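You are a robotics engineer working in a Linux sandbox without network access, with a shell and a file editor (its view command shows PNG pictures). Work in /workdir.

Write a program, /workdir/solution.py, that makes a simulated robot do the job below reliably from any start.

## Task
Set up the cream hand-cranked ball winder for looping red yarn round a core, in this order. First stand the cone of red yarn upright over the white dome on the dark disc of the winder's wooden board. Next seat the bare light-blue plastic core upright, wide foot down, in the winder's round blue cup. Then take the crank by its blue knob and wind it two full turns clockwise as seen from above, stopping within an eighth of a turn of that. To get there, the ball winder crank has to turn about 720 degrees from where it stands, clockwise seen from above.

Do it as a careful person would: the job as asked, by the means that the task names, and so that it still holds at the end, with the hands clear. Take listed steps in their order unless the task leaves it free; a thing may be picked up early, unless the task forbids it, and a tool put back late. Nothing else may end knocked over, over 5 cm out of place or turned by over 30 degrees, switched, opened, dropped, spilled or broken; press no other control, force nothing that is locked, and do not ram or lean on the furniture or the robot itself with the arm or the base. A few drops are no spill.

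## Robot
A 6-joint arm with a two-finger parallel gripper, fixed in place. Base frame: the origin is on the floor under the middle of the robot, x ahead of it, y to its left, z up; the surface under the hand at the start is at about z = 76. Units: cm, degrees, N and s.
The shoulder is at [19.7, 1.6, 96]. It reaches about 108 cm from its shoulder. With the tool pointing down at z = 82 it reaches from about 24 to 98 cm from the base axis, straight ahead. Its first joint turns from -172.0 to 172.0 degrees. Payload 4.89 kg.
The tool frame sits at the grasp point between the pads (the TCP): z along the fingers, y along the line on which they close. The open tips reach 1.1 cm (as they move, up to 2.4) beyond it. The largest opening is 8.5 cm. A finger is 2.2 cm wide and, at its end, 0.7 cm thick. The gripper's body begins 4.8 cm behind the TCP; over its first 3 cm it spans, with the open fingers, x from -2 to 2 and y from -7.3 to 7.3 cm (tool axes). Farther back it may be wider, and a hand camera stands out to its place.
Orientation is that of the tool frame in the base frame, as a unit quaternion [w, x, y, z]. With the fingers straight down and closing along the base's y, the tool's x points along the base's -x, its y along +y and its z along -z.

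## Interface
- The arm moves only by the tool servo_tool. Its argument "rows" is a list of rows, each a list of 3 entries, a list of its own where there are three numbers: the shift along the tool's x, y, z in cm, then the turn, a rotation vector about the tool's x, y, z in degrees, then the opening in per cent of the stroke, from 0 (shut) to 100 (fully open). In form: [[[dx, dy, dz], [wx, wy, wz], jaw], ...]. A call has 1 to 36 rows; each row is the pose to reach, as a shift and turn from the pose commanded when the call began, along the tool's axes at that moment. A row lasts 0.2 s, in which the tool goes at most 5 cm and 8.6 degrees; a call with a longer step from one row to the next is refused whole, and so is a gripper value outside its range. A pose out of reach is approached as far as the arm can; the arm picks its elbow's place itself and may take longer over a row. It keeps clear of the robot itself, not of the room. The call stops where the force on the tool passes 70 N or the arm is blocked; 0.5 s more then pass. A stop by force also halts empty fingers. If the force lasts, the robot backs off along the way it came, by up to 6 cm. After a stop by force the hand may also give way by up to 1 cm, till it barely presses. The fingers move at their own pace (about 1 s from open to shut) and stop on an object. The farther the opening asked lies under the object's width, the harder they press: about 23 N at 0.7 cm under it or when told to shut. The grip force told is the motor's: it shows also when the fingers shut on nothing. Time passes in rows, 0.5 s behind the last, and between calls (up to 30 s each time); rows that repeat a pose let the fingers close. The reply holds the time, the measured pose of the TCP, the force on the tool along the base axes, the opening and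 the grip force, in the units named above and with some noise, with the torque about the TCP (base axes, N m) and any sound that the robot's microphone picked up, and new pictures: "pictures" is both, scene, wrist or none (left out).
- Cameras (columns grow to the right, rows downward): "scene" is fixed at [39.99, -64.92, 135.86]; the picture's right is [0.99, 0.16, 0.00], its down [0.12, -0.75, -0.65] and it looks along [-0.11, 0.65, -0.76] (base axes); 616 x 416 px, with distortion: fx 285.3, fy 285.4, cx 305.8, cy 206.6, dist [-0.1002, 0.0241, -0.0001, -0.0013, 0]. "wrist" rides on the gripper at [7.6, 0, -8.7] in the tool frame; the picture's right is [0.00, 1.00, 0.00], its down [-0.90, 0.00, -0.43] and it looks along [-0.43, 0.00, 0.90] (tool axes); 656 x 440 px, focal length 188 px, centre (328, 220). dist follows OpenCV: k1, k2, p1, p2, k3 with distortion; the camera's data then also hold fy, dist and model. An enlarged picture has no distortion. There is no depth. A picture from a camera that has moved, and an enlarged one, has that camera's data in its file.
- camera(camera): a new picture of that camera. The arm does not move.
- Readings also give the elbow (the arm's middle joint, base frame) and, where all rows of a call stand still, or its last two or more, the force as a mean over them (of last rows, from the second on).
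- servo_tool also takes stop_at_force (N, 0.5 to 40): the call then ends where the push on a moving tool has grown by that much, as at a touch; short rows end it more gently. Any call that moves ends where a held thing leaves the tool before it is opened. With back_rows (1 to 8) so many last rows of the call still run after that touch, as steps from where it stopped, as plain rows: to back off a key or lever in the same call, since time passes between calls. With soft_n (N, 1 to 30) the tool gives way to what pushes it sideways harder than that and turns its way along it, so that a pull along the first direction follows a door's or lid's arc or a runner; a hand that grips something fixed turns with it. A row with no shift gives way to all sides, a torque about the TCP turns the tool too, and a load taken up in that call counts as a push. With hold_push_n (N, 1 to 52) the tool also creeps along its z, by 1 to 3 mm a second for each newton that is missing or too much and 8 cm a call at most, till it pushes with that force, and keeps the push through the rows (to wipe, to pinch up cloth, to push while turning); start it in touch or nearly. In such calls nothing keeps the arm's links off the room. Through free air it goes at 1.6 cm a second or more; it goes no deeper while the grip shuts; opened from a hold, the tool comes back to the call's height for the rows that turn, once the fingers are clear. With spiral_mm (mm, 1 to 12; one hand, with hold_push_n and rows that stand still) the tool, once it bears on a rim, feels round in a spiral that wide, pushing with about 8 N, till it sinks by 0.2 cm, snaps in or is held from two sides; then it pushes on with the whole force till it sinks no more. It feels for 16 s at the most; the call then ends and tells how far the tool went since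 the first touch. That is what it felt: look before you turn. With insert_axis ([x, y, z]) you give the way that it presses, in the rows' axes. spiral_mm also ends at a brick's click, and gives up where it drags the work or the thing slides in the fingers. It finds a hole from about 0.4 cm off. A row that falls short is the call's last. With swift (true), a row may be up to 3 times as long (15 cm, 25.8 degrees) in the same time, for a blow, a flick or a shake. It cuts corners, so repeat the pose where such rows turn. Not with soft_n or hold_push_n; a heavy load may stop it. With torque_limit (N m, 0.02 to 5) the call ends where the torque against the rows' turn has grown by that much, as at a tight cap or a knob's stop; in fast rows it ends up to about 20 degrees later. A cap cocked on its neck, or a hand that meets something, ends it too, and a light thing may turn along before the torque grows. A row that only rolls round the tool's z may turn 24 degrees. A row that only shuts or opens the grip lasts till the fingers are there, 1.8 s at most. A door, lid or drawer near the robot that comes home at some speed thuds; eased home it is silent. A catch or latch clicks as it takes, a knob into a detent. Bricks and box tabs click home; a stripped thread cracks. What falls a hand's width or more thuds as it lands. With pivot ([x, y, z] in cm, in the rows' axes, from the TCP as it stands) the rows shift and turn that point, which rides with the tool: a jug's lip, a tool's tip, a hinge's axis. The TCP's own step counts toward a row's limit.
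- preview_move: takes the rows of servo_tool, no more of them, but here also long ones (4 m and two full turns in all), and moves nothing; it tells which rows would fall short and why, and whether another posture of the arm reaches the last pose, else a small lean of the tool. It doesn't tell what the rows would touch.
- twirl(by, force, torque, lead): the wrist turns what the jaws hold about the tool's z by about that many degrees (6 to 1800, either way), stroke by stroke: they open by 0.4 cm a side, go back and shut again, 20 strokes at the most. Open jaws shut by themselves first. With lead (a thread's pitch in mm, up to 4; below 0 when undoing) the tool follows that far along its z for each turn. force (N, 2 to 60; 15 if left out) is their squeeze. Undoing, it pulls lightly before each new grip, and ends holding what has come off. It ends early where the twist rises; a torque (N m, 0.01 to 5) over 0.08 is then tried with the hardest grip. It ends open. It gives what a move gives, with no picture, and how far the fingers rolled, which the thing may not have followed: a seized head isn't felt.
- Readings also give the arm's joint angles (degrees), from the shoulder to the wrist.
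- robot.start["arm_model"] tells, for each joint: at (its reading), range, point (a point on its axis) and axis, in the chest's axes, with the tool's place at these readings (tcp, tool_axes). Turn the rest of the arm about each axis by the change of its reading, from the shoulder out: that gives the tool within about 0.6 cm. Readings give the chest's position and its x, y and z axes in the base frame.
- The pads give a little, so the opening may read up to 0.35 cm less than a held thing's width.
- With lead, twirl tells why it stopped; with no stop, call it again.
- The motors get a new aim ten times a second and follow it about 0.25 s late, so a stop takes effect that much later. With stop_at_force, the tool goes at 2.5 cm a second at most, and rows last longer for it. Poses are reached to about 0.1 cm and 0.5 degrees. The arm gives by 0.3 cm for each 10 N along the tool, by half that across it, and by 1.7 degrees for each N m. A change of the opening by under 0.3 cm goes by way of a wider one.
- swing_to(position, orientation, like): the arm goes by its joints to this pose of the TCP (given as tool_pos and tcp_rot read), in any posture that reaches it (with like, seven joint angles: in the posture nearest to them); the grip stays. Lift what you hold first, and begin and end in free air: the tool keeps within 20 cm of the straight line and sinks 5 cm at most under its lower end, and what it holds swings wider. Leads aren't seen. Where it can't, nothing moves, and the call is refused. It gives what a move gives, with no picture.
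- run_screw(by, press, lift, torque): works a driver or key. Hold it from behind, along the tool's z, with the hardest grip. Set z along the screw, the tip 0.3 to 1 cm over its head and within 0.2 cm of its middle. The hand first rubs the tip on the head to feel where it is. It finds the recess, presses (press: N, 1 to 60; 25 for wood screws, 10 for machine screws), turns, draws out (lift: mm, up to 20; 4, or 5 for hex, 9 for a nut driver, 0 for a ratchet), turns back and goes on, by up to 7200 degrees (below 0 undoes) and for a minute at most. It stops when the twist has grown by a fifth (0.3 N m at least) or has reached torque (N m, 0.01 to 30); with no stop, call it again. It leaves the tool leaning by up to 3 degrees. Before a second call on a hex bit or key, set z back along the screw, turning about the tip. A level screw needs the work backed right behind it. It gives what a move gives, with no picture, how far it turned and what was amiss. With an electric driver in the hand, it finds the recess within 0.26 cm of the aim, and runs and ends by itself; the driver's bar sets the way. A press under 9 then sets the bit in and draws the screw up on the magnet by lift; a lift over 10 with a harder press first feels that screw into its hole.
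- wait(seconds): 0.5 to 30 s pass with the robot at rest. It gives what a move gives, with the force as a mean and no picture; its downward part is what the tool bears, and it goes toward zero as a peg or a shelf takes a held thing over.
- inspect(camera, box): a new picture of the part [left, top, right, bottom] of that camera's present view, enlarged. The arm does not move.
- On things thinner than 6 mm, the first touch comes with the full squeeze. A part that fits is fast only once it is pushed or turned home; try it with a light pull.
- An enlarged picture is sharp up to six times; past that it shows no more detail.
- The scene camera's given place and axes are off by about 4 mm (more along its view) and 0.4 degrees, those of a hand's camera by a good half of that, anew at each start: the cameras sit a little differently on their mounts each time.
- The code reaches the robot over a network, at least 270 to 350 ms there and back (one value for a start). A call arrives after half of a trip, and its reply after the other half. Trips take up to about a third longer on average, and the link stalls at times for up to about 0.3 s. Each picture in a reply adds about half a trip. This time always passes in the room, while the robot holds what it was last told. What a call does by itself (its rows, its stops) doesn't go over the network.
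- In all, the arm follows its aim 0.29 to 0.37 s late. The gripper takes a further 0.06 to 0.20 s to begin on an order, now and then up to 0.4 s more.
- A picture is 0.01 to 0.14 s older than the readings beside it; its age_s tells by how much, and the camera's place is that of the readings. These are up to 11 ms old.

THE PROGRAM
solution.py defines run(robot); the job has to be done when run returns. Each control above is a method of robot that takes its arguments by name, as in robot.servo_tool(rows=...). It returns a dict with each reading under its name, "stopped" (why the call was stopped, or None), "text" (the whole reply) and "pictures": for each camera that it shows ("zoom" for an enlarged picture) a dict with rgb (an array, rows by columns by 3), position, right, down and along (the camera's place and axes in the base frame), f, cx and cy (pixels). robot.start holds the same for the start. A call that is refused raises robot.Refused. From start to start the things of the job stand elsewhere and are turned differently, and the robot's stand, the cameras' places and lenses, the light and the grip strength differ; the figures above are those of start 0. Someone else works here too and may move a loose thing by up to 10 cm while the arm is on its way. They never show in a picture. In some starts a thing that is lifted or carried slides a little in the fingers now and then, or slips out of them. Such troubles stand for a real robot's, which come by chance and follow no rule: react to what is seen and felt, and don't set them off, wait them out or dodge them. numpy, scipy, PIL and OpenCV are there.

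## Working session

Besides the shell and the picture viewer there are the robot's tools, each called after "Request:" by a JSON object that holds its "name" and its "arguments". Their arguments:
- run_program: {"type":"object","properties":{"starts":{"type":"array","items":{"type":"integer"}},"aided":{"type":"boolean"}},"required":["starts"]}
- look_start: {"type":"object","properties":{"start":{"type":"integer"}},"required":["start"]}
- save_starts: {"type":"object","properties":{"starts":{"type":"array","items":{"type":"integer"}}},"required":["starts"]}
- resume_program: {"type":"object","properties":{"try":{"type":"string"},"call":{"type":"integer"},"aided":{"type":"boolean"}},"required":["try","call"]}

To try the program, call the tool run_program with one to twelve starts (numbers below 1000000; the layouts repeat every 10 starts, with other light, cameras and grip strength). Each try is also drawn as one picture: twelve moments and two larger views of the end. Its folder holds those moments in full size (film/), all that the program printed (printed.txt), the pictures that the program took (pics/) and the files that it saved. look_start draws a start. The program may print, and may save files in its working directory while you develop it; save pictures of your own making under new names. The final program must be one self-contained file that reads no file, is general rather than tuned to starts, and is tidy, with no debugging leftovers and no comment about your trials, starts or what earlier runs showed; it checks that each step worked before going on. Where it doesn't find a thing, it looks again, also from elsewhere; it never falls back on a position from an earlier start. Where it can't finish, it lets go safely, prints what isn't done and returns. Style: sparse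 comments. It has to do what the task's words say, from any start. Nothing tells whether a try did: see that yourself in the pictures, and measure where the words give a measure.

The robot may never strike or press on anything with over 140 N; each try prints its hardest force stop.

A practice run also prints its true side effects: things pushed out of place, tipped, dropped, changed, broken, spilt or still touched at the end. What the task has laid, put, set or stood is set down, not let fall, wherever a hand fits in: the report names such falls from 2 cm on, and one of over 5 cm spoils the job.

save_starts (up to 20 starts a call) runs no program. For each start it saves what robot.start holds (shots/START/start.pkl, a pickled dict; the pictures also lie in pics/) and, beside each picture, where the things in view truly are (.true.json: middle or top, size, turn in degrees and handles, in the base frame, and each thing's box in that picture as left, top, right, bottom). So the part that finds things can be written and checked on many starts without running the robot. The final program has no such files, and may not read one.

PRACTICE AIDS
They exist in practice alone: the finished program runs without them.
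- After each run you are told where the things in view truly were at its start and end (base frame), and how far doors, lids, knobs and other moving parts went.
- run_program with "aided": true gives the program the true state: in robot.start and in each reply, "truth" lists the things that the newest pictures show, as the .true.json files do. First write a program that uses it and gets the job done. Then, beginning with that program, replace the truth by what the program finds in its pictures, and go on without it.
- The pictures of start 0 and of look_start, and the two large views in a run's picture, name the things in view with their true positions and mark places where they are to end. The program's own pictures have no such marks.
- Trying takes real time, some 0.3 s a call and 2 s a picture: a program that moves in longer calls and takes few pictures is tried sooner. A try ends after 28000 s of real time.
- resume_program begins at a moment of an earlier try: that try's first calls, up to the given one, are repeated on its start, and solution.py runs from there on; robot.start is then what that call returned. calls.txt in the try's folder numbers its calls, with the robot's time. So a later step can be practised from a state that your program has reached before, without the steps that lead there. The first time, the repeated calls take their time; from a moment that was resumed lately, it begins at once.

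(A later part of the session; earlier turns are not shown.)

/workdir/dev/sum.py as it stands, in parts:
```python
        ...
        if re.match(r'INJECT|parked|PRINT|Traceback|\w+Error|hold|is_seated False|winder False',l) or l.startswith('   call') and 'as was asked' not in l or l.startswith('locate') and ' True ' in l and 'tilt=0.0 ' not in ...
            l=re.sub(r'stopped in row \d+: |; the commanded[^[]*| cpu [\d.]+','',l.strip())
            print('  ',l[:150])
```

Request:
{"name": "run_program", "arguments": {"starts": [17,27,24,13,20,21,36,25], "aided": true}}

```text
start 17: the program ran to its end; ended at 620 s after 207 calls; force stops 0; side effects: none; picture: runs/016_start17/film.png
truly, at the start (base frame, cm): small yarn cone middle [39.2, -33.0, 84.7], turned -58.0 degrees; ball winder cone seat top [69.6, -25.8, 77.8], turned 135.0 degrees; ball winder core middle [93.3, -30.5, 80.7], turned 93.0 degrees; ball winder chuck top [59.5, -18.5, 81.4], turned 135.0 degrees; ball winder crank middle [65.1, -2.8, 82.3], turned to 0.0 degrees (shut 0.0, open 360.0); ball winder guide arm middle [49.5, -12.7, 86.8], turned to 0.0 degrees (shut 0.0, open 75.0)
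truly, at the end (base frame, cm): small yarn cone middle [69.5, -26.0, 86.5], turned 60.0 degrees; ball winder core middle [59.7, -18.7, 86.1], turned -59.0 degrees; ball winder chuck top [59.5, -18.5, 81.4], turned 135.0 degrees; ball winder crank middle [65.0, -2.8, 82.3], turned to 719.3 degrees (shut 0.0, open 360.0); ball winder guide arm middle [49.5, -12.7, 86.8], turned to 0.0 degrees (shut 0.0, open 75.0); ball winder chuck middle [59.5, -18.5, 81.1], turned to 2877.2 degrees (shut 0.0, open 360.0); small yarn cone middle [58.5, -40.8, 84.7], turned 131.0 degrees; spool winder guide arm middle [58.0, -55.9, 89.0], turned to 0.0 degrees (shut 0.0, open 75.0)
truly, parts that move: ball winder crank turns from 0 (shut) to 360 (open) degrees: 0 at the start, 0 to 719.3 on the way, 719.3 at the end; ball winder guide arm turns from 0 (shut) to 75 (open) degrees: 0 at the start, 0 to 0 on the way, 0 at the end; ball winder chuck turns from 0 (shut) to 360 (open) degrees: 0 at the start, 0 to 2877.2 on the way, 2877.2 at the end; spool winder guide arm turns from 0 (shut) to 75 (open) degrees: 0 at the start, 0 to 0 on the way, 0 at the end; spool winder run key slides from 0 (shut) to 2 (open) mm: -0 at the start, -0 to -0 on the way, -0 at the end; counter zero key slides from 0 (shut) to 2 (open) mm: -0 at the start, -0 to -0 on the way, -0 at the end; spool winder chuck turns from 0 (shut) to 360 (open) degrees: -0 at the start, -0 to -0 on the way, -0 at the end; desk lamp switch slides from 0 (shut) to 2 (open) mm: -0 at the start, -0 to -0 on the way, -0 at the end
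Trying again: the red cone slipped out.
Trying again: the red cone needs another grip.
Trying again: the core slipped out.
Trying again: the core slipped out.
Done: the crank has turned 719 degrees.

start 27: the program ran to its end; ended at 543 s after 173 calls; force stops 0; side effects: core on the floor; picture: runs/016_start27/film.png
truly, at the start (base frame, cm): small yarn cone middle [39.2, -33.0, 84.7], turned -58.0 degrees; ball winder cone seat top [69.6, -25.8, 77.8], turned 135.0 degrees; ball winder core middle [93.3, -30.5, 80.7], turned 93.0 degrees; ball winder chuck top [59.5, -18.5, 81.4], turned 135.0 degrees; ball winder crank middle [65.1, -2.8, 82.3], turned to 0.0 degrees (shut 0.0, open 360.0); spool winder guide arm middle [58.0, -55.9, 89.0], turned to 0.0 degrees (shut 0.0, open 75.0); small yarn cone middle [58.7, -40.3, 84.7], turned 135.0 degrees; spool winder cord middle [32.1, -59.7, 76.6]; desk lamp plug middle [20.5, -64.1, 82.8], turned 135.0 degrees; spool winder plug middle [13.7, -57.3, 82.8], turned 135.0 degrees; desk lamp cord middle [29.0, -67.2, 76.7]; spool winder chuck middle [63.6, -65.1, 83.5], turned to -0.0 degrees (shut 0.0, open 360.0); spool winder run key middle [68.6, -54.4, 82.4], slid to -0.0 (shut 0.0, open 0.2); desk lamp middle [53.0, -85.5, 98.8], turned 45.0 degrees; ball winder guide arm middle [49.5, -12.7, 86.8], turned to 0.0 degrees (shut 0.0, open 75.0); desk lamp switch middle [51.2, -77.1, 78.2], slid to -0.0 (shut 0.0, open 0.2)
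truly, at the end (base frame, cm): small yarn cone middle [69.7, -25.6, 86.5], turned -24.0 degrees; ball winder cone seat top [69.6, -25.8, 77.8], turned 135.0 degrees; ball winder core middle [106.4, -11.4, 2.2], turned -98.0 degrees; ball winder chuck top [59.5, -18.5, 81.4], turned 135.0 degrees; ball winder crank middle [65.1, -2.8, 82.3], turned to -0.2 degrees (shut 0.0, open 360.0); ball winder guide arm middle [49.5, -12.7, 86.8], turned to 0.0 degrees (shut 0.0, open 75.0); ball winder chuck middle [59.5, -18.5, 81.1], turned to -0.7 degrees (shut 0.0, open 360.0)
truly, parts that move: ball winder crank turns from 0 (shut) to 360 (open) degrees: 0 at the start, -0.2 to 0 on the way, -0.2 at the end; spool winder guide arm turns from 0 (shut) to 75 (open) degrees: 0 at the start, 0 to 0 on the way, 0 at the end; spool winder chuck turns from 0 (shut) to 360 (open) degrees: -0 at the start, -0 to -0 on the way, -0 at the end; spool winder run key slides from 0 (shut) to 2 (open) mm: -0 at the start, -0 to -0 on the way, -0 at the end; ball winder guide arm turns from 0 (shut) to 75 (open) degrees: 0 at the start, 0 to 0 on the way, 0 at the end; desk lamp switch slides from 0 (shut) to 2 (open) mm: -0 at the start, -0 to -0 on the way, -0 at the end; ball winder chuck turns from 0 (shut) to 360 (open) degrees: 0 at the start, -0.7 to 0 on the way, -0.7 at the end; counter zero key slides from 0 (shut) to 2 (open) mm: -0 at the start, -0 to -0 on the way, -0 at the end
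Trying again: the red cone slipped out.
Trying again: the red cone is not gripped properly.
Trying again: the core slipped out.
Trying again: the core is not where it was.
Stopped: the core was not found. Not done: seat the core in the cup; wind the crank two turns.

start 24: the program ran to its end; ended at 491 s after 168 calls; force stops 0; side effects: none; picture: runs/016_start24/film.png
truly, at the start (base frame, cm): small yarn cone middle [45.0, -44.3, 84.7], turned -133.0 degrees; ball winder cone seat top [66.1, -29.3, 77.8], turned 135.0 degrees; ball winder core middle [73.5, -47.4, 80.7], turned 114.0 degrees; ball winder chuck top [56.0, -22.1, 81.4], turned 135.0 degrees; ball winder crank middle [61.5, -6.4, 82.3], turned to 0.0 degrees (shut 0.0, open 360.0); spool winder guide arm middle [54.4, -59.4, 89.0], turned to 0.0 degrees (shut 0.0, open 75.0); small yarn cone middle [57.3, -46.0, 84.7], turned 135.0 degrees; spool winder cord middle [28.6, -63.2, 76.6]; desk lamp plug middle [17.0, -67.6, 82.8], turned 135.0 degrees; ball winder guide arm middle [45.9, -16.3, 86.8], turned to 0.0 degrees (shut 0.0, open 75.0); spool winder plug middle [10.2, -60.8, 82.8], turned 135.0 degrees; spool winder run key middle [65.1, -58.0, 82.4], slid to -0.0 (shut 0.0, open 0.2); spool winder chuck middle [60.1, -68.6, 83.5], turned to -0.0 degrees (shut 0.0, open 360.0); desk lamp cord middle [25.5, -70.7, 76.7]; ball winder chuck middle [56.0, -22.1, 81.1], turned to 0.0 degrees (shut 0.0, open 360.0)
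truly, at the end (base frame, cm): small yarn cone middle [65.9, -29.4, 86.5], turned -97.0 degrees; ball winder cone seat top [66.1, -29.3, 77.8], turned 135.0 degrees; ball winder core middle [56.1, -22.2, 86.1], turned 142.0 degrees; ball winder chuck top [56.0, -22.1, 81.4], turned 135.0 degrees; ball winder crank middle [61.5, -6.3, 82.3], turned to 719.6 degrees (shut 0.0, open 360.0); ball winder guide arm middle [45.9, -16.3, 86.8], turned to 0.0 degrees (shut 0.0, open 75.0); ball winder chuck middle [56.0, -22.1, 81.1], turned to 2878.4 degrees (shut 0.0, open 360.0); small yarn cone middle [57.3, -46.0, 84.7], turned 135.0 degrees; spool winder guide arm middle [54.4, -59.4, 89.0], turned to 0.0 degrees (shut 0.0, open 75.0)
truly, parts that move: ball winder crank turns from 0 (shut) to 360 (open) degrees: 0 at the start, -0.1 to 719.6 on the way, 719.6 at the end; spool winder guide arm turns from 0 (shut) to 75 (open) degrees: 0 at the start, 0 to 0 on the way, 0 at the end; ball winder guide arm turns from 0 (shut) to 75 (open) degrees: 0 at the start, 0 to 0 on the way, 0 at the end; spool winder run key slides from 0 (shut) to 2 (open) mm: -0 at the start, -0 to -0 on the way, -0 at the end; spool winder chuck turns from 0 (shut) to 360 (open) degrees: -0 at the start, -0 to -0 on the way, -0 at the end; ball winder chuck turns from 0 (shut) to 360 (open) degrees: 0 at the start, -0.5 to 2878.4 on the way, 2878.4 at the end; counter zero key slides from 0 (shut) to 2 (open) mm: -0 at the start, -0 to -0 on the way, -0 at the end
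Trying again: the red cone slipped out.
Trying again: the core slipped out.
Done: the crank has turned 720 degrees.

start 13: the program ran to its end; ended at 454 s after 161 calls; force stops 0; side effects: none; picture: runs/016_start13/film.png
truly, at the start (base frame, cm): small yarn cone middle [38.5, -32.2, 84.7], turned -35.0 degrees; ball winder cone seat top [66.1, -29.3, 77.8], turned 135.0 degrees; ball winder core middle [82.2, -28.4, 80.7], turned -149.0 degrees; ball winder chuck top [56.0, -22.1, 81.4], turned 135.0 degrees; ball winder crank middle [61.5, -6.4, 82.3], turned to 0.0 degrees (shut 0.0, open 360.0); ball winder guide arm middle [45.9, -16.3, 86.8], turned to 0.0 degrees (shut 0.0, open 75.0); small yarn cone middle [57.3, -46.0, 84.7], turned 135.0 degrees; spool winder guide arm middle [54.4, -59.4, 89.0], turned to 0.0 degrees (shut 0.0, open 75.0); ball winder chuck middle [56.0, -22.1, 81.1], turned to 0.0 degrees (shut 0.0, open 360.0)
truly, at the end (base frame, cm): small yarn cone middle [65.9, -29.4, 86.5], turned -123.0 degrees; ball winder core middle [55.9, -22.1, 86.1], turned -161.0 degrees; ball winder chuck top [56.0, -22.1, 81.4], turned 135.0 degrees; ball winder crank middle [61.4, -6.2, 82.3], turned to 717.5 degrees (shut 0.0, open 360.0); ball winder guide arm middle [45.9, -16.3, 86.8], turned to 0.0 degrees (shut 0.0, open 75.0); ball winder chuck middle [56.0, -22.1, 81.1], turned to 2869.9 degrees (shut 0.0, open 360.0); small yarn cone middle [57.3, -46.0, 84.7], turned 135.0 degrees; spool winder guide arm middle [54.4, -59.4, 89.0], turned to 0.0 degrees (shut 0.0, open 75.0)
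truly, parts that move: ball winder crank turns from 0 (shut) to 360 (open) degrees: 0 at the start, -2.6 to 717.5 on the way, 717.5 at the end; ball winder guide arm turns from 0 (shut) to 75 (open) degrees: 0 at the start, 0 to 0 on the way, 0 at the end; spool winder guide arm turns from 0 (shut) to 75 (open) degrees: 0 at the start, 0 to 0 on the way, 0 at the end; ball winder chuck turns from 0 (shut) to 360 (open) degrees: 0 at the start, -10.3 to 2869.9 on the way, 2869.9 at the end; spool winder run key slides from 0 (shut) to 2 (open) mm: -0 at the start, -0 to -0 on the way, -0 at the end; counter zero key slides from 0 (shut) to 2 (open) mm: -0 at the start, -0 to -0 on the way, -0 at the end; spool winder chuck turns from 0 (shut) to 360 (open) degrees: -0 at the start, -0 to -0 on the way, -0 at the end
Trying again: the red cone slipped out.
Done: the crank has turned 718 degrees.

start 20: the program ran to its end; ended at 507 s after 174 calls; force stops 0; side effects: none; picture: runs/016_start20/film.png
truly, at the start (base frame, cm): small yarn cone middle [38.2, -30.7, 84.7], turned -135.0 degrees; ball winder cone seat top [66.1, -29.3, 77.8], turned 135.0 degrees; ball winder core middle [88.9, -27.5, 80.7], turned 82.0 degrees; ball winder chuck top [56.0, -22.1, 81.4], turned 135.0 degrees; ball winder crank middle [61.5, -6.3, 82.3], turned to 0.0 degrees (shut 0.0, open 360.0); ball winder guide arm middle [45.9, -16.3, 86.8], turned to 0.0 degrees (shut 0.0, open 75.0)
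truly, at the end (base frame, cm): small yarn cone middle [66.0, -29.5, 86.5], turned -108.0 degrees; ball winder cone seat top [66.1, -29.3, 77.8], turned 135.0 degrees; ball winder core middle [56.1, -22.0, 86.1], turned -112.0 degrees; ball winder chuck top [56.0, -22.1, 81.4], turned 135.0 degrees; ball winder crank middle [61.5, -6.3, 82.3], turned to 718.9 degrees (shut 0.0, open 360.0); ball winder guide arm middle [45.9, -16.3, 86.8], turned to 0.0 degrees (shut 0.0, open 75.0); ball winder chuck middle [56.0, -22.1, 81.1], turned to 2875.5 degrees (shut 0.0, open 360.0); small yarn cone middle [47.9, -36.6, 84.7], turned 135.0 degrees; spool winder guide arm middle [54.4, -59.4, 89.0], turned to 0.0 degrees (shut 0.0, open 75.0)
truly, parts that move: ball winder crank turns from 0 (shut) to 360 (open) degrees: 0 at the start, -1.1 to 718.9 on the way, 718.9 at the end; ball winder guide arm turns from 0 (shut) to 75 (open) degrees: 0 at the start, 0 to 0 on the way, 0 at the end; ball winder chuck turns from 0 (shut) to 360 (open) degrees: 0 at the start, -4.6 to 2875.5 on the way, 2875.5 at the end; spool winder guide arm turns from 0 (shut) to 75 (open) degrees: 0 at the start, 0 to 0 on the way, 0 at the end; spool winder run key slides from 0 (shut) to 2 (open) mm: -0 at the start, -0 to -0 on the way, -0 at the end; counter zero key slides from 0 (shut) to 2 (open) mm: -0 at the start, -0 to -0 on the way, -0 at the end; spool winder chuck turns from 0 (shut) to 360 (open) degrees: -0 at the start, -0 to -0 on the way, -0 at the end
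Trying again: the red cone slipped out.
Trying again: the core slipped out.
Done: the crank has turned 719 degrees.

start 21: the program ran to its end; ended at 477 s after 179 calls; force stops 0; side effects: none; picture: runs/016_start21/film.png
truly, at the start (base frame, cm): small yarn cone middle [36.1, -77.2, 84.7], turned 2.0 degrees; ball winder cone seat top [57.5, -49.0, 77.8], turned -180.0 degrees; ball winder core middle [83.9, -24.4, 80.7], turned 117.0 degrees; ball winder chuck top [45.2, -51.0, 81.4], turned -180.0 degrees; ball winder crank middle [38.0, -36.0, 82.3], turned to 0.0 degrees (shut 0.0, open 360.0); ball winder guide arm middle [34.0, -54.0, 86.8], turned to 0.0 degrees (shut 0.0, open 75.0); ball winder chuck middle [45.2, -51.0, 81.1], turned to 0.0 degrees (shut 0.0, open 360.0)
truly, at the end (base frame, cm): small yarn cone middle [57.5, -48.9, 86.5], turned 95.0 degrees; ball winder core middle [45.0, -51.1, 86.1], turned -7.0 degrees; ball winder chuck top [45.2, -51.0, 81.4], turned -180.0 degrees; ball winder crank middle [38.0, -36.0, 82.3], turned to 719.2 degrees (shut 0.0, open 360.0); ball winder guide arm middle [34.0, -54.0, 86.8], turned to 0.0 degrees (shut 0.0, open 75.0); ball winder chuck middle [45.2, -51.0, 81.1], turned to 2876.9 degrees (shut 0.0, open 360.0); small yarn cone middle [55.0, -60.7, 84.8], turned 180.0 degrees
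truly, parts that move: ball winder crank turns from 0 (shut) to 360 (open) degrees: 0 at the start, -7.8 to 719.2 on the way, 719.2 at the end; ball winder guide arm turns from 0 (shut) to 75 (open) degrees: 0 at the start, 0 to 0 on the way, 0 at the end; ball winder chuck turns from 0 (shut) to 360 (open) degrees: 0 at the start, -31 to 2876.9 on the way, 2876.9 at the end; spool winder run key slides from 0 (shut) to 2 (open) mm: -0 at the start, -0 to -0 on the way, -0 at the end; spool winder guide arm turns from 0 (shut) to 75 (open) degrees: 0 at the start, 0 to 0 on the way, 0 at the end; counter zero key slides from 0 (shut) to 2 (open) mm: -0 at the start, -0 to -0 on the way, -0 at the end; spool winder chuck turns from 0 (shut) to 360 (open) degrees: -0 at the start, -0 to -0 on the way, -0 at the end
Trying again: the red cone slipped out.
Done: the crank has turned 719 degrees.

start 36: the program ran to its end; ended at 632 s after 211 calls; force stops 0; side effects: none; picture: runs/016_start36/film.png
truly, at the start (base frame, cm): small yarn cone middle [40.2, -30.9, 84.7], turned 57.0 degrees; ball winder cone seat top [69.6, -25.8, 77.8], turned 135.0 degrees; ball winder core middle [90.0, -14.9, 80.7], turned -67.0 degrees; ball winder chuck top [59.5, -18.5, 81.4], turned 135.0 degrees; ball winder crank middle [65.1, -2.8, 82.3], turned to 0.0 degrees (shut 0.0, open 360.0); spool winder plug middle [13.7, -57.3, 82.8], turned 135.0 degrees; desk lamp plug middle [20.5, -64.1, 82.8], turned 135.0 degrees; small yarn cone middle [52.9, -34.5, 84.7], turned 135.0 degrees; spool winder cord middle [32.1, -59.7, 76.6]; spool winder guide arm middle [58.0, -55.9, 89.0], turned to 0.0 degrees (shut 0.0, open 75.0); desk lamp cord middle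 [29.0, -67.2, 76.7]; ball winder guide arm middle [49.5, -12.7, 86.8], turned to 0.0 degrees (shut 0.0, open 75.0)
truly, at the end (base frame, cm): small yarn cone middle [69.8, -25.8, 86.5], turned 147.0 degrees; ball winder cone seat top [69.6, -25.8, 77.8], turned 135.0 degrees; ball winder core middle [59.5, -18.7, 86.1], turned -129.0 degrees; ball winder chuck top [59.5, -18.5, 81.4], turned 135.0 degrees; ball winder crank middle [65.0, -2.8, 82.3], turned to 719.4 degrees (shut 0.0, open 360.0); ball winder guide arm middle [49.5, -12.7, 86.8], turned to 0.0 degrees (shut 0.0, open 75.0); ball winder chuck middle [59.5, -18.5, 81.1], turned to 2877.7 degrees (shut 0.0, open 360.0); small yarn cone middle [52.9, -34.5, 84.7], turned 135.0 degrees; spool winder guide arm middle [58.0, -55.9, 89.0], turned to 0.0 degrees (shut 0.0, open 75.0)
truly, parts that move: ball winder crank turns from 0 (shut) to 360 (open) degrees: 0 at the start, -0.4 to 719.4 on the way, 719.4 at the end; spool winder guide arm turns from 0 (shut) to 75 (open) degrees: 0 at the start, 0 to 0 on the way, 0 at the end; ball winder guide arm turns from 0 (shut) to 75 (open) degrees: 0 at the start, 0 to 0 on the way, 0 at the end; ball winder chuck turns from 0 (shut) to 360 (open) degrees: 0 at the start, -1.6 to 2877.7 on the way, 2877.7 at the end; spool winder run key slides from 0 (shut) to 2 (open) mm: -0 at the start, -0 to -0 on the way, -0 at the end; spool winder chuck turns from 0 (shut) to 360 (open) degrees: -0 at the start, -0 to -0 on the way, -0 at the end; counter zero key slides from 0 (shut) to 2 (open) mm: -0 at the start, -0 to -0 on the way, -0 at the end; desk lamp switch slides from 0 (shut) to 2 (open) mm: -0 at the start, -0 to -0 on the way, -0 at the end
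Trying again: the red cone slipped out.
Trying again: the core slipped out.
Trying again: the core needs another grip.
Done: the crank has turned 719 degrees.

start 25: the program ran to its end; ended at 583 s after 189 calls; force stops 0; side effects: core on the floor; picture: runs/016_start25/film.png
truly, at the start (base frame, cm): small yarn cone middle [40.3, -36.5, 84.7], turned 16.0 degrees; ball winder cone seat top [66.1, -29.3, 77.8], turned 135.0 degrees; ball winder core middle [87.5, -40.3, 80.7], turned 32.0 degrees; ball winder chuck top [56.0, -22.1, 81.4], turned 135.0 degrees; ball winder crank middle [61.5, -6.4, 82.3], turned to 0.0 degrees (shut 0.0, open 360.0); ball winder guide arm middle [45.9, -16.3, 86.8], turned to 0.0 degrees (shut 0.0, open 75.0); ball winder chuck middle [56.0, -22.1, 81.1], turned to 0.0 degrees (shut 0.0, open 360.0); small yarn cone middle [55.9, -44.5, 84.7], turned 135.0 degrees; spool winder guide arm middle [54.4, -59.4, 89.0], turned to 0.0 degrees (shut 0.0, open 75.0); spool winder run key middle [65.1, -58.0, 82.4], slid to -0.0 (shut 0.0, open 0.2)
truly, at the end (base frame, cm): small yarn cone middle [66.3, -29.2, 86.5], turned -145.0 degrees; ball winder cone seat top [66.1, -29.3, 77.8], turned 135.0 degrees; ball winder core middle [17.9, -11.7, 6.3], turned 36.0 degrees; ball winder chuck top [56.0, -22.1, 81.4], turned 135.0 degrees; ball winder crank middle [61.5, -6.4, 82.3], turned to 0.0 degrees (shut 0.0, open 360.0); ball winder guide arm middle [45.9, -16.3, 86.8], turned to 0.0 degrees (shut 0.0, open 75.0); ball winder chuck middle [56.0, -22.1, 81.1], turned to 0.0 degrees (shut 0.0, open 360.0)
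truly, parts that move: ball winder crank turns from 0 (shut) to 360 (open) degrees: 0 at the start, 0 to 0 on the way, 0 at the end; ball winder guide arm turns from 0 (shut) to 75 (open) degrees: 0 at the start, 0 to 0 on the way, 0 at the end; ball winder chuck turns from 0 (shut) to 360 (open) degrees: 0 at the start, 0 to 0 on the way, 0 at the end; spool winder guide arm turns from 0 (shut) to 75 (open) degrees: 0 at the start, 0 to 0 on the way, 0 at the end; spool winder run key slides from 0 (shut) to 2 (open) mm: -0 at the start, -0 to -0 on the way, -0 at the end; counter zero key slides from 0 (shut) to 2 (open) mm: -0 at the start, -0 to -0 on the way, -0 at the end; spool winder chuck turns from 0 (shut) to 360 (open) degrees: -0 at the start, -0 to -0 on the way, -0 at the end; desk lamp switch slides from 0 (shut) to 2 (open) mm: -0 at the start, -0 to -0 on the way, -0 at the end
Trying again: the red cone slipped out.
Trying again: the core slipped out.
Trying again: the core slipped out.
Trying again: the core needs another grip.
Trying again: the core slipped out.
Stopped: the core was not found. Not done: seat the core in the cup; wind the crank two turns.
```

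```bash
cd /workdir; for r in 27 25; do echo == $r; awk '/is_seated True.*red cone/{f=1} f' runs/016_start$r/log.txt | grep -v "look_at" | sed -E 's/stopped in row [0-9]+: //; s/; the commanded[^[]*//; s/ cpu [0-9.]+//' | cut -c1-190 | head -62; done
```

```text
== 27
is_seated True [0.9] red cone c=[69.7, -25.6, 86.5] tilt=1.0 ERR=[0.01, -0.0, -0.04] truetilt=0
locate core [27, 28] core c=[93.3, -30.8, 80.7] tilt=0.0 ERR=[-0.05, -0.28, 0.02] truetilt=0 True [0.96] [0.96, 0.78, 0.76, 0.63]
hold [93.3, -30.8, 82.4] az=-180 lean=16
  route [65.0, -34.0, 108.0] [[65.0, -34.0, 108.0], [89.0, -31.0, 98.0], [91.0, -31.0, 97.0], [92.0, -31.0, 91.0]]
recheck call 84 core c=[93.4, -30.6, 80.7] tilt=0.0 ERR=[0.07, -0.1, 0.02] truetilt=0 [0.97, 0.97, 0.97, 0.41]
recheck call 88 core c=[93.3, -30.6, 80.7] tilt=0.0 ERR=[0.02, -0.12, 0.02] truetilt=0 [0.98, 0.98, 0.98, 0.97]
picked call 89 gap 3.55 35.9 held [1.65, -0.0, 6.13] [-0.275, -0.0, -0.961]
load call 92 [1.74, -0.0, 6.0] [-0.256, -0.0, -0.967] core c=[92.8, -30.4, 83.3] tilt=1.2 ERR=[-0.22, -0.03, 0.1] truetilt=0 [0.98, 0.98, 0.98, 0.97] gap 3.55
setting [59.6, -18.5, 87.6] az=-165 lean=15
  route [93.0, -31.0, 85.0] [[93.0, -31.0, 85.0], [84.0, -15.0, 88.0], [67.0, -13.0, 91.0], [67.0, -13.0, 91.0]]
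load call 95 [1.71, -0.0, 6.09] [-0.26, -0.0, -0.966] core c=[66.2, -12.7, 89.5] tilt=0.4 ERR=[-0.17, -0.06, -0.02] truetilt=1 [0.98, 0.98, 0.98, 0.97] gap 3.55
setting [59.5, -18.5, 87.7] az=-165 lean=15
  route [67.0, -13.0, 91.0] [[66.0, -13.0, 93.0], [63.0, -16.0, 93.0], [59.0, -19.0, 93.0], [60.0, -19.0, 91.0]]
INJECT core carry 2 row 10 of 12 foot [58.9, -18.4, 86.7]
PRINT Trying again: the core slipped out.
   call 99 t 272.1 None ['heard: thud, thud, thud'] [59.35, -18.33, 91.15] [-0.4, -0.2, 0.6] gap 6.4
  route [58.0, -19.0, 100.0] [[58.0, -19.0, 100.0], [56.0, -19.0, 102.0], [51.0, -19.0, 107.0], [51.0, -19.0, 107.0]]
  route [51.0, -19.0, 107.0] [[51.0, -19.0, 107.0], [67.0, -19.0, 107.0], [68.0, -19.0, 107.0], [68.0, -19.0, 107.0]]
  route [68.0, -19.0, 107.0] [[68.0, -19.0, 107.0], [68.0, -18.0, 107.0], [61.0, -10.0, 107.0], [61.0, -10.0, 107.0]]
  route [61.0, -10.0, 107.0] [[61.0, -10.0, 107.0], [61.0, -12.0, 107.0], [58.0, -27.0, 107.0], [58.0, -27.0, 107.0]]
is_seated False [0.0] None
locate core [35, 36, 37, 38] core c=[87.9, -56.6, 79.6] tilt=93.3 ERR=[-18.47, -45.19, 77.36] truetilt=98 False [0.81] [0.81, 0.8, 0.76, 0.71]
  route [58.0, -27.0, 107.0] [[58.0, -27.0, 107.0], [60.0, -30.0, 107.0], [84.0, -49.0, 101.0], [84.0, -49.0, 101.0]]
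locate core [35, 36, 37, 38, 39] core c=[85.2, -52.1, 82.2] tilt=40.6 ERR=[-21.18, -40.72, 79.96] truetilt=98 False [0.75] [0.75, 0.71, 0.65, 0.58]
  route [84.0, -49.0, 101.0] [[84.0, -49.0, 101.0], [83.0, -49.0, 101.0], [77.0, -49.0, 103.0], [77.0, -49.0, 103.0]]
locate core [36, 37, 38, 39, 40] None False [0.67, 0.57, 0.56, 0.5] [0.75]
  route [77.0, -49.0, 103.0] [[77.0, -49.0, 103.0], [73.0, -41.0, 103.0], [65.0, -23.0, 102.0], [65.0, -23.0, 102.0]]
locate core [37, 38, 39, 40, 41] None False [0.67, 0.57, 0.56, 0.5] [0.67, 0.57, 0.56, 0.5]
  route [65.0, -23.0, 102.0] [[65.0, -23.0, 102.0], [64.0, -22.0, 102.0], [56.0, -12.0, 102.0], [56.0, -12.0, 102.0]]
locate core [38, 39, 40, 41, 42] None False [0.56, 0.55, 0.49, 0.42] [0.67, 0.57, 0.56, 0.5]
  route [56.0, -12.0, 102.0] [[56.0, -12.0, 102.0], [55.0, -14.0, 102.0], [52.0, -24.0, 101.0], [52.0, -24.0, 101.0]]
locate core [39, 40, 41, 42, 43] None False [0.63, 0.54, 0.54, 0.51] [0.56, 0.55, 0.49, 0.42]
  route [52.0, -24.0, 101.0] [[52.0, -24.0, 101.0], [60.0, -26.0, 102.0], [78.0, -32.0, 102.0], [78.0, -32.0, 102.0]]
locate core [40, 41, 42, 43, 44] None False [0.71, 0.71, 0.55, 0.51] [0.63, 0.54, 0.54, 0.51]
  route [78.0, -32.0, 102.0] [[78.0, -32.0, 102.0], [74.0, -33.0, 102.0], [42.0, -41.0, 102.0], [42.0, -41.0, 102.0]]
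locate core [41, 42, 43, 44, 45] None False [0.71, 0.69, 0.69, 0.68] [0.71, 0.71, 0.55, 0.51]
  route [42.0, -41.0, 102.0] [[42.0, -41.0, 102.0], [62.0, -32.0, 102.0], [83.0, -22.0, 103.0], [83.0, -22.0, 103.0]]
locate core [42, 43, 44, 45, 46] None False [0.71, 0.71, 0.69, 0.68] [0.71, 0.69, 0.69, 0.68]
  route [83.0, -22.0, 103.0] [[83.0, -22.0, 103.0], [76.0, -31.0, 102.0], [69.0, -39.0, 101.0], [69.0, -39.0, 101.0]]
locate core [43, 44, 45, 46, 47] None False [0.71, 0.67, 0.61, 0.6] [0.71, 0.71, 0.69, 0.68]
  route [69.0, -39.0, 101.0] [[69.0, -39.0, 101.0], [70.0, -35.0, 101.0], [79.0, -3.0, 103.0], [79.0, -3.0, 103.0]]
locate core [44, 45, 46, 47, 48] None False [0.72, 0.67, 0.67, 0.59] [0.71, 0.67, 0.61, 0.6]
  route [79.0, -3.0, 103.0] [[79.0, -3.0, 103.0], [87.0, -36.0, 101.0], [88.0, -40.0, 101.0], [88.0, -40.0, 101.0]]
locate core [45, 46, 47, 48, 49] core c=[85.4, -51.6, 82.0] tilt=37.9 ERR=[-20.96, -40.17, 79.83] truetilt=98 True [0.77] [0.77, 0.71, 0.66, 0.62]
  route [88.0, -40.0, 101.0] [[88.0, -40.0, 101.0], [81.0, -44.0, 103.0], [79.0, -46.0, 103.0], [79.0, -46.0, 103.0]]
locate core [46, 47, 48, 49, 50] core c=[85.1, -52.5, 81.3] tilt=36.5 ERR=[-21.31, -41.06, 79.1] truetilt=98 True [0.77] [0.77, 0.72, 0.67, 0.6]
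hold [84.6, -51.6, 82.6] az=-59 lean=21
  route [79.0, -46.0, 103.0] [[79.0, -46.0, 103.0], [83.0, -49.0, 98.0], [83.0, -49.0, 98.0], [84.0, -50.0, 92.0]]
recheck call 136 None [0.0]
PRINT Trying again: the core is not where it was.
  route [83.0, -49.0, 100.0] [[83.0, -49.0, 100.0], [80.0, -47.0, 102.0], [78.0, -47.0, 103.0], [78.0, -47.0, 103.0]]
locate core [52] core c=[85.0, -52.9, 80.4] tilt=45.6 ERR=[-21.35, -41.49, 78.18] truetilt=98 False [0.59] [0.84, 0.54, 0.45, 0.37]
  route [78.0, -47.0, 103.0] [[78.0, -47.0, 103.0], [79.0, -46.0, 103.0], [84.0, -44.0, 102.0], [84.0, -44.0, 102.0]]
locate core [52, 53] None False [0.68, 0.63, 0.59, 0.43] [0.59]
  route [84.0, -44.0, 102.0] [[84.0, -44.0, 102.0], [83.0, -45.0, 102.0], [76.0, -52.0, 103.0], [76.0, -52.0, 103.0]]
locate core [52, 53, 54] None False [0.66, 0.59, 0.53, 0.46] [0.68, 0.63, 0.59, 0.43]
  route [76.0, -52.0, 103.0] [[76.0, -52.0, 103.0], [77.0, -52.0, 103.0], [81.0, -45.0, 103.0], [81.0, -45.0, 103.0]]
locate core [52, 53, 54, 55] None False [0.67, 0.61, 0.54, 0.45] [0.66, 0.59, 0.53, 0.46]
  route [81.0, -45.0, 103.0] [[81.0, -45.0, 103.0], [80.0, -43.0, 103.0], [78.0, -32.0, 102.0], [78.0, -32.0, 102.0]]
locate core [52, 53, 54, 55, 56] None False [0.57, 0.55, 0.43, 0.43] [0.67, 0.61, 0.54, 0.45]
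  route [78.0, -32.0, 102.0] [[78.0, -32.0, 102.0], [74.0, -32.0, 102.0], [43.0, -34.0, 103.0], [43.0, -34.0, 103.0]]
locate core [53, 54, 55, 56, 57] None False [0.58, 0.5, 0.48, 0.46] [0.57, 0.55, 0.43, 0.43]
== 25
is_seated True [0.98] red cone c=[66.4, -28.9, 86.5] tilt=2.3 ERR=[0.06, 0.28, 0.05] truetilt=0
locate core [25, 26] core c=[87.6, -40.2, 80.8] tilt=0.0 ERR=[0.07, 0.08, 0.1] truetilt=0 True [0.98] [0.98, 0.82, 0.7, 0.65]
hold [87.6, -40.2, 82.5] az=-165 lean=16
  route [62.0, -37.0, 108.0] [[62.0, -37.0, 108.0], [83.0, -40.0, 98.0], [86.0, -41.0, 97.0], [86.0, -41.0, 91.0]]
recheck call 71 core c=[87.6, -40.2, 80.8] tilt=0.0 ERR=[0.13, 0.12, 0.1] truetilt=0 [0.96, 0.96, 0.47, 0.41]
recheck call 76 core c=[87.6, -40.2, 80.8] tilt=0.0 ERR=[0.13, 0.1, 0.1] truetilt=0 [0.97, 0.97, 0.97, 0.68]
picked call 77 gap 3.58 36.2 held [1.84, 0.0, 6.25] [-0.276, 0.0, -0.961]
load call 80 [1.96, 0.0, 6.12] [-0.263, 0.0, -0.965] core c=[87.1, -40.3, 83.4] tilt=0.7 ERR=[-0.13, -0.09, 0.17] truetilt=0 [0.97, 0.97, 0.97, 0.68] gap 3.58
setting [56.3, -21.9, 87.9] az=-165 lean=15
  route [87.0, -40.0, 85.0] [[86.0, -40.0, 91.0], [68.0, -43.0, 91.0], [55.0, -31.0, 91.0], [55.0, -31.0, 91.0]]
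INJECT core carry 1 row 12 of 32 foot [76.4, -42.1, 84.7]
   call 82 t 234.7 None ['heard: thud'] [71.2, -42.9, 91.28] [0.7, 0.6, -0.8] gap 4.8
PRINT Trying again: the core slipped out.
  route [70.0, -43.0, 100.0] [[70.0, -43.0, 100.0], [69.0, -43.0, 100.0], [64.0, -37.0, 101.0], [64.0, -37.0, 101.0]]
locate core [31] core c=[80.8, -39.4, 78.7] tilt=99.0 ERR=[-0.23, 0.18, 0.53] truetilt=98 False [0.58] [0.93, 0.82, 0.81, 0.78]
  route [64.0, -37.0, 101.0] [[64.0, -37.0, 101.0], [76.0, -34.0, 101.0], [77.0, -34.0, 101.0], [77.0, -34.0, 101.0]]
locate core [31, 32] core c=[81.0, -39.5, 78.5] tilt=97.7 ERR=[-0.03, 0.07, 0.28] truetilt=98 True [0.93] [0.93, 0.93, 0.73, 0.67]
hold [80.8, -39.6, 78.9] az=27 lean=6
  route [77.0, -34.0, 101.0] [[77.0, -34.0, 101.0], [81.0, -39.0, 89.0], [81.0, -39.0, 88.0], [81.0, -39.0, 88.0]]
recheck call 94 core c=[81.0, -39.5, 78.5] tilt=97.7 ERR=[-0.03, 0.07, 0.28] truetilt=98 [0.96, 0.95, 0.95, 0.95]
picked call 99 gap 3.61 36.1 held [-4.48, -0.0, 0.31] [0.999, -0.0, 0.033]
load call 102 [-4.35, -0.0, 0.15] [0.997, 0.0, 0.08] core c=[81.2, -39.6, 80.9] tilt=100.4 ERR=[0.1, 0.0, 0.19] truetilt=98 [0.96, 0.95, 0.95, 0.95] gap 3.61
setting [55.8, -22.4, 85.8] az=-120 lean=95
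  route [81.0, -40.0, 81.0] [[81.0, -39.0, 95.0], [65.0, -38.0, 95.0], [48.0, -36.0, 95.0], [51.0, -30.0, 89.0]]
   call 103 t 293.0 the held thing left the tool['heard: thud'] [65.88, -38.06, 95.6] [-0.8, -0.8, -0.4] gap 0.0
PRINT Trying again: the core slipped out.
  route [65.0, -40.0, 100.0] [[65.0, -40.0, 100.0], [64.0, -39.0, 100.0], [58.0, -35.0, 101.0], [58.0, -35.0, 101.0]]
locate core [36] core c=[64.1, -45.5, 82.4] tilt=15.5 ERR=[-2.89, 1.99, 4.15] truetilt=98 False [0.45] [0.83, 0.76, 0.73, 0.71]
  route [58.0, -35.0, 101.0] [[58.0, -35.0, 101.0], [61.0, -37.0, 103.0], [67.0, -44.0, 105.0], [67.0, -44.0, 105.0]]
locate core [36, 37] core c=[67.0, -47.4, 78.5] tilt=96.6 ERR=[-0.03, 0.11, 0.33] truetilt=98 True [0.92] [0.92, 0.62, 0.62, 0.62]
  route [67.0, -44.0, 105.0] [[67.0, -44.0, 105.0], [68.0, -44.0, 104.0], [70.0, -42.0, 101.0], [70.0, -42.0, 101.0]]
locate core [36, 37, 38] core c=[67.0, -47.4, 78.5] tilt=96.7 ERR=[-0.02, 0.12, 0.33] truetilt=98 True [0.92] [0.92, 0.92, 0.55, 0.54]
hold [66.5, -45.8, 78.8] az=105 lean=16
  route [70.0, -42.0, 101.0] [[70.0, -42.0, 101.0], [70.0, -43.0, 99.0], [69.0, -44.0, 98.0], [68.0, -45.0, 88.0]]
recheck call 115 core c=[67.0, -47.4, 78.5] tilt=96.7 ERR=[-0.02, 0.12, 0.33] truetilt=98 [0.92, 0.92, 0.92, 0.92]
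picked call 119 gap 3.48 35.7 held [-6.37, 0.0, 0.32] [0.999, 0.0, 0.037]
load call 122 [-6.16, -0.0, -0.12] [0.99, -0.0, 0.14] core c=[67.1, -47.1, 80.9] tilt=102.4 ERR=[0.07, 0.25, 0.26] truetilt=98 [0.92, 0.92, 0.92, 0.92] gap 3.48
PRINT Trying again: the core needs another grip.
  route [67.0, -46.0, 81.0] [[67.0, -46.0, 81.0], [74.0, -43.0, 81.0], [74.0, -42.0, 81.0], [74.0, -42.0, 81.0]]
   call 124 t 360.1 the force on the tool changed by as much as was asked[] [74.35, -42.48, 79.01] [0.7, 0.5, 0.9] gap 3.48
release call 124 foot [69.02, -45.57, 79.22] F [0.7, 0.5, 0.9] t 360.1
parked core c=[73.1, -43.2, 78.5] tilt=98.9 ERR=[0.08, 0.28, 0.29] truetilt=98
  route [74.0, -42.0, 100.0] [[74.0, -42.0, 100.0], [75.0, -40.0, 100.0], [78.0, -35.0, 100.0], [78.0, -35.0, 100.0]]
locate core [42] core c=[72.9, -43.5, 78.4] tilt=100.1 ERR=[-0.05, -0.05, 0.22] truetilt=98 False [0.56] [0.92, 0.91, 0.83, 0.82]
  route [78.0, -35.0, 100.0] [[78.0, -35.0, 100.0], [75.0, -38.0, 100.0], [70.0, -45.0, 101.0], [70.0, -45.0, 101.0]]
locate core [42, 43] core c=[73.0, -43.4, 78.6] tilt=98.8 ERR=[0.0, 0.06, 0.36] truetilt=98 True [0.93] [0.93, 0.73, 0.72, 0.63]
hold [74.4, -42.6, 79.2] az=31 lean=19
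  route [70.0, -45.0, 101.0] [[70.0, -45.0, 101.0], [76.0, -42.0, 93.0], [76.0, -41.0, 92.0], [76.0, -42.0, 88.0]]
recheck call 137 core c=[73.0, -43.4, 78.6] tilt=98.8 ERR=[0.0, 0.06, 0.36] truetilt=98 [0.94, 0.94, 0.93, 0.65]
picked call 141 gap 3.45 35.8 held [-6.07, 0.0, 2.05] [0.984, -0.0, -0.176]
load call 144 [-6.0, -0.0, 1.54] [0.996, 0.0, -0.085] core c=[73.4, -43.0, 81.1] tilt=104.1 ERR=[0.21, 0.08, 0.34] truetilt=98 [0.94, 0.94, 0.93, 0.65] gap 3.45
setting [55.5, -22.9, 87.6] az=60 lean=85
  route [75.0, -42.0, 82.0] [[77.0, -41.0, 96.0], [53.0, -32.0, 96.0], [49.0, -35.0, 96.0], [51.0, -31.0, 91.0]]
   call 145 t 421.3 the held thing left the tool['heard: thud'] [49.84, -32.54, 93.53] [-0.3, -0.2, -0.3] gap 0.02
PRINT Trying again: the core slipped out.
   call 146 t 423.6 None ['heard: thud'] [49.82, -32.55, 93.55] [0.6, -0.6, 0.3] gap 6.43
  route [47.0, -38.0, 100.0] [[47.0, -38.0, 100.0], [46.0, -37.0, 100.0], [43.0, -26.0, 101.0], [43.0, -26.0, 101.0]]
locate core [47] core c=[82.4, -56.5, 80.5] tilt=91.8 ERR=[64.46, -44.77, 74.18] truetilt=92 False [0.6] [0.83, 0.82, 0.82, 0.81]
  route [43.0, -26.0, 101.0] [[43.0, -26.0, 101.0], [55.0, -32.0, 101.0], [81.0, -48.0, 102.0], [81.0, -48.0, 102.0]]
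locate core [47, 48] None False [0.69, 0.68, 0.67, 0.67] [0.6]
  route [81.0, -48.0, 102.0] [[81.0, -48.0, 102.0], [65.0, -41.0, 102.0], [50.0, -35.0, 103.0], [50.0, -35.0, 103.0]]
locate core [47, 48, 49] None False [0.69, 0.66, 0.64, 0.64] [0.69, 0.68, 0.67, 0.67]
```

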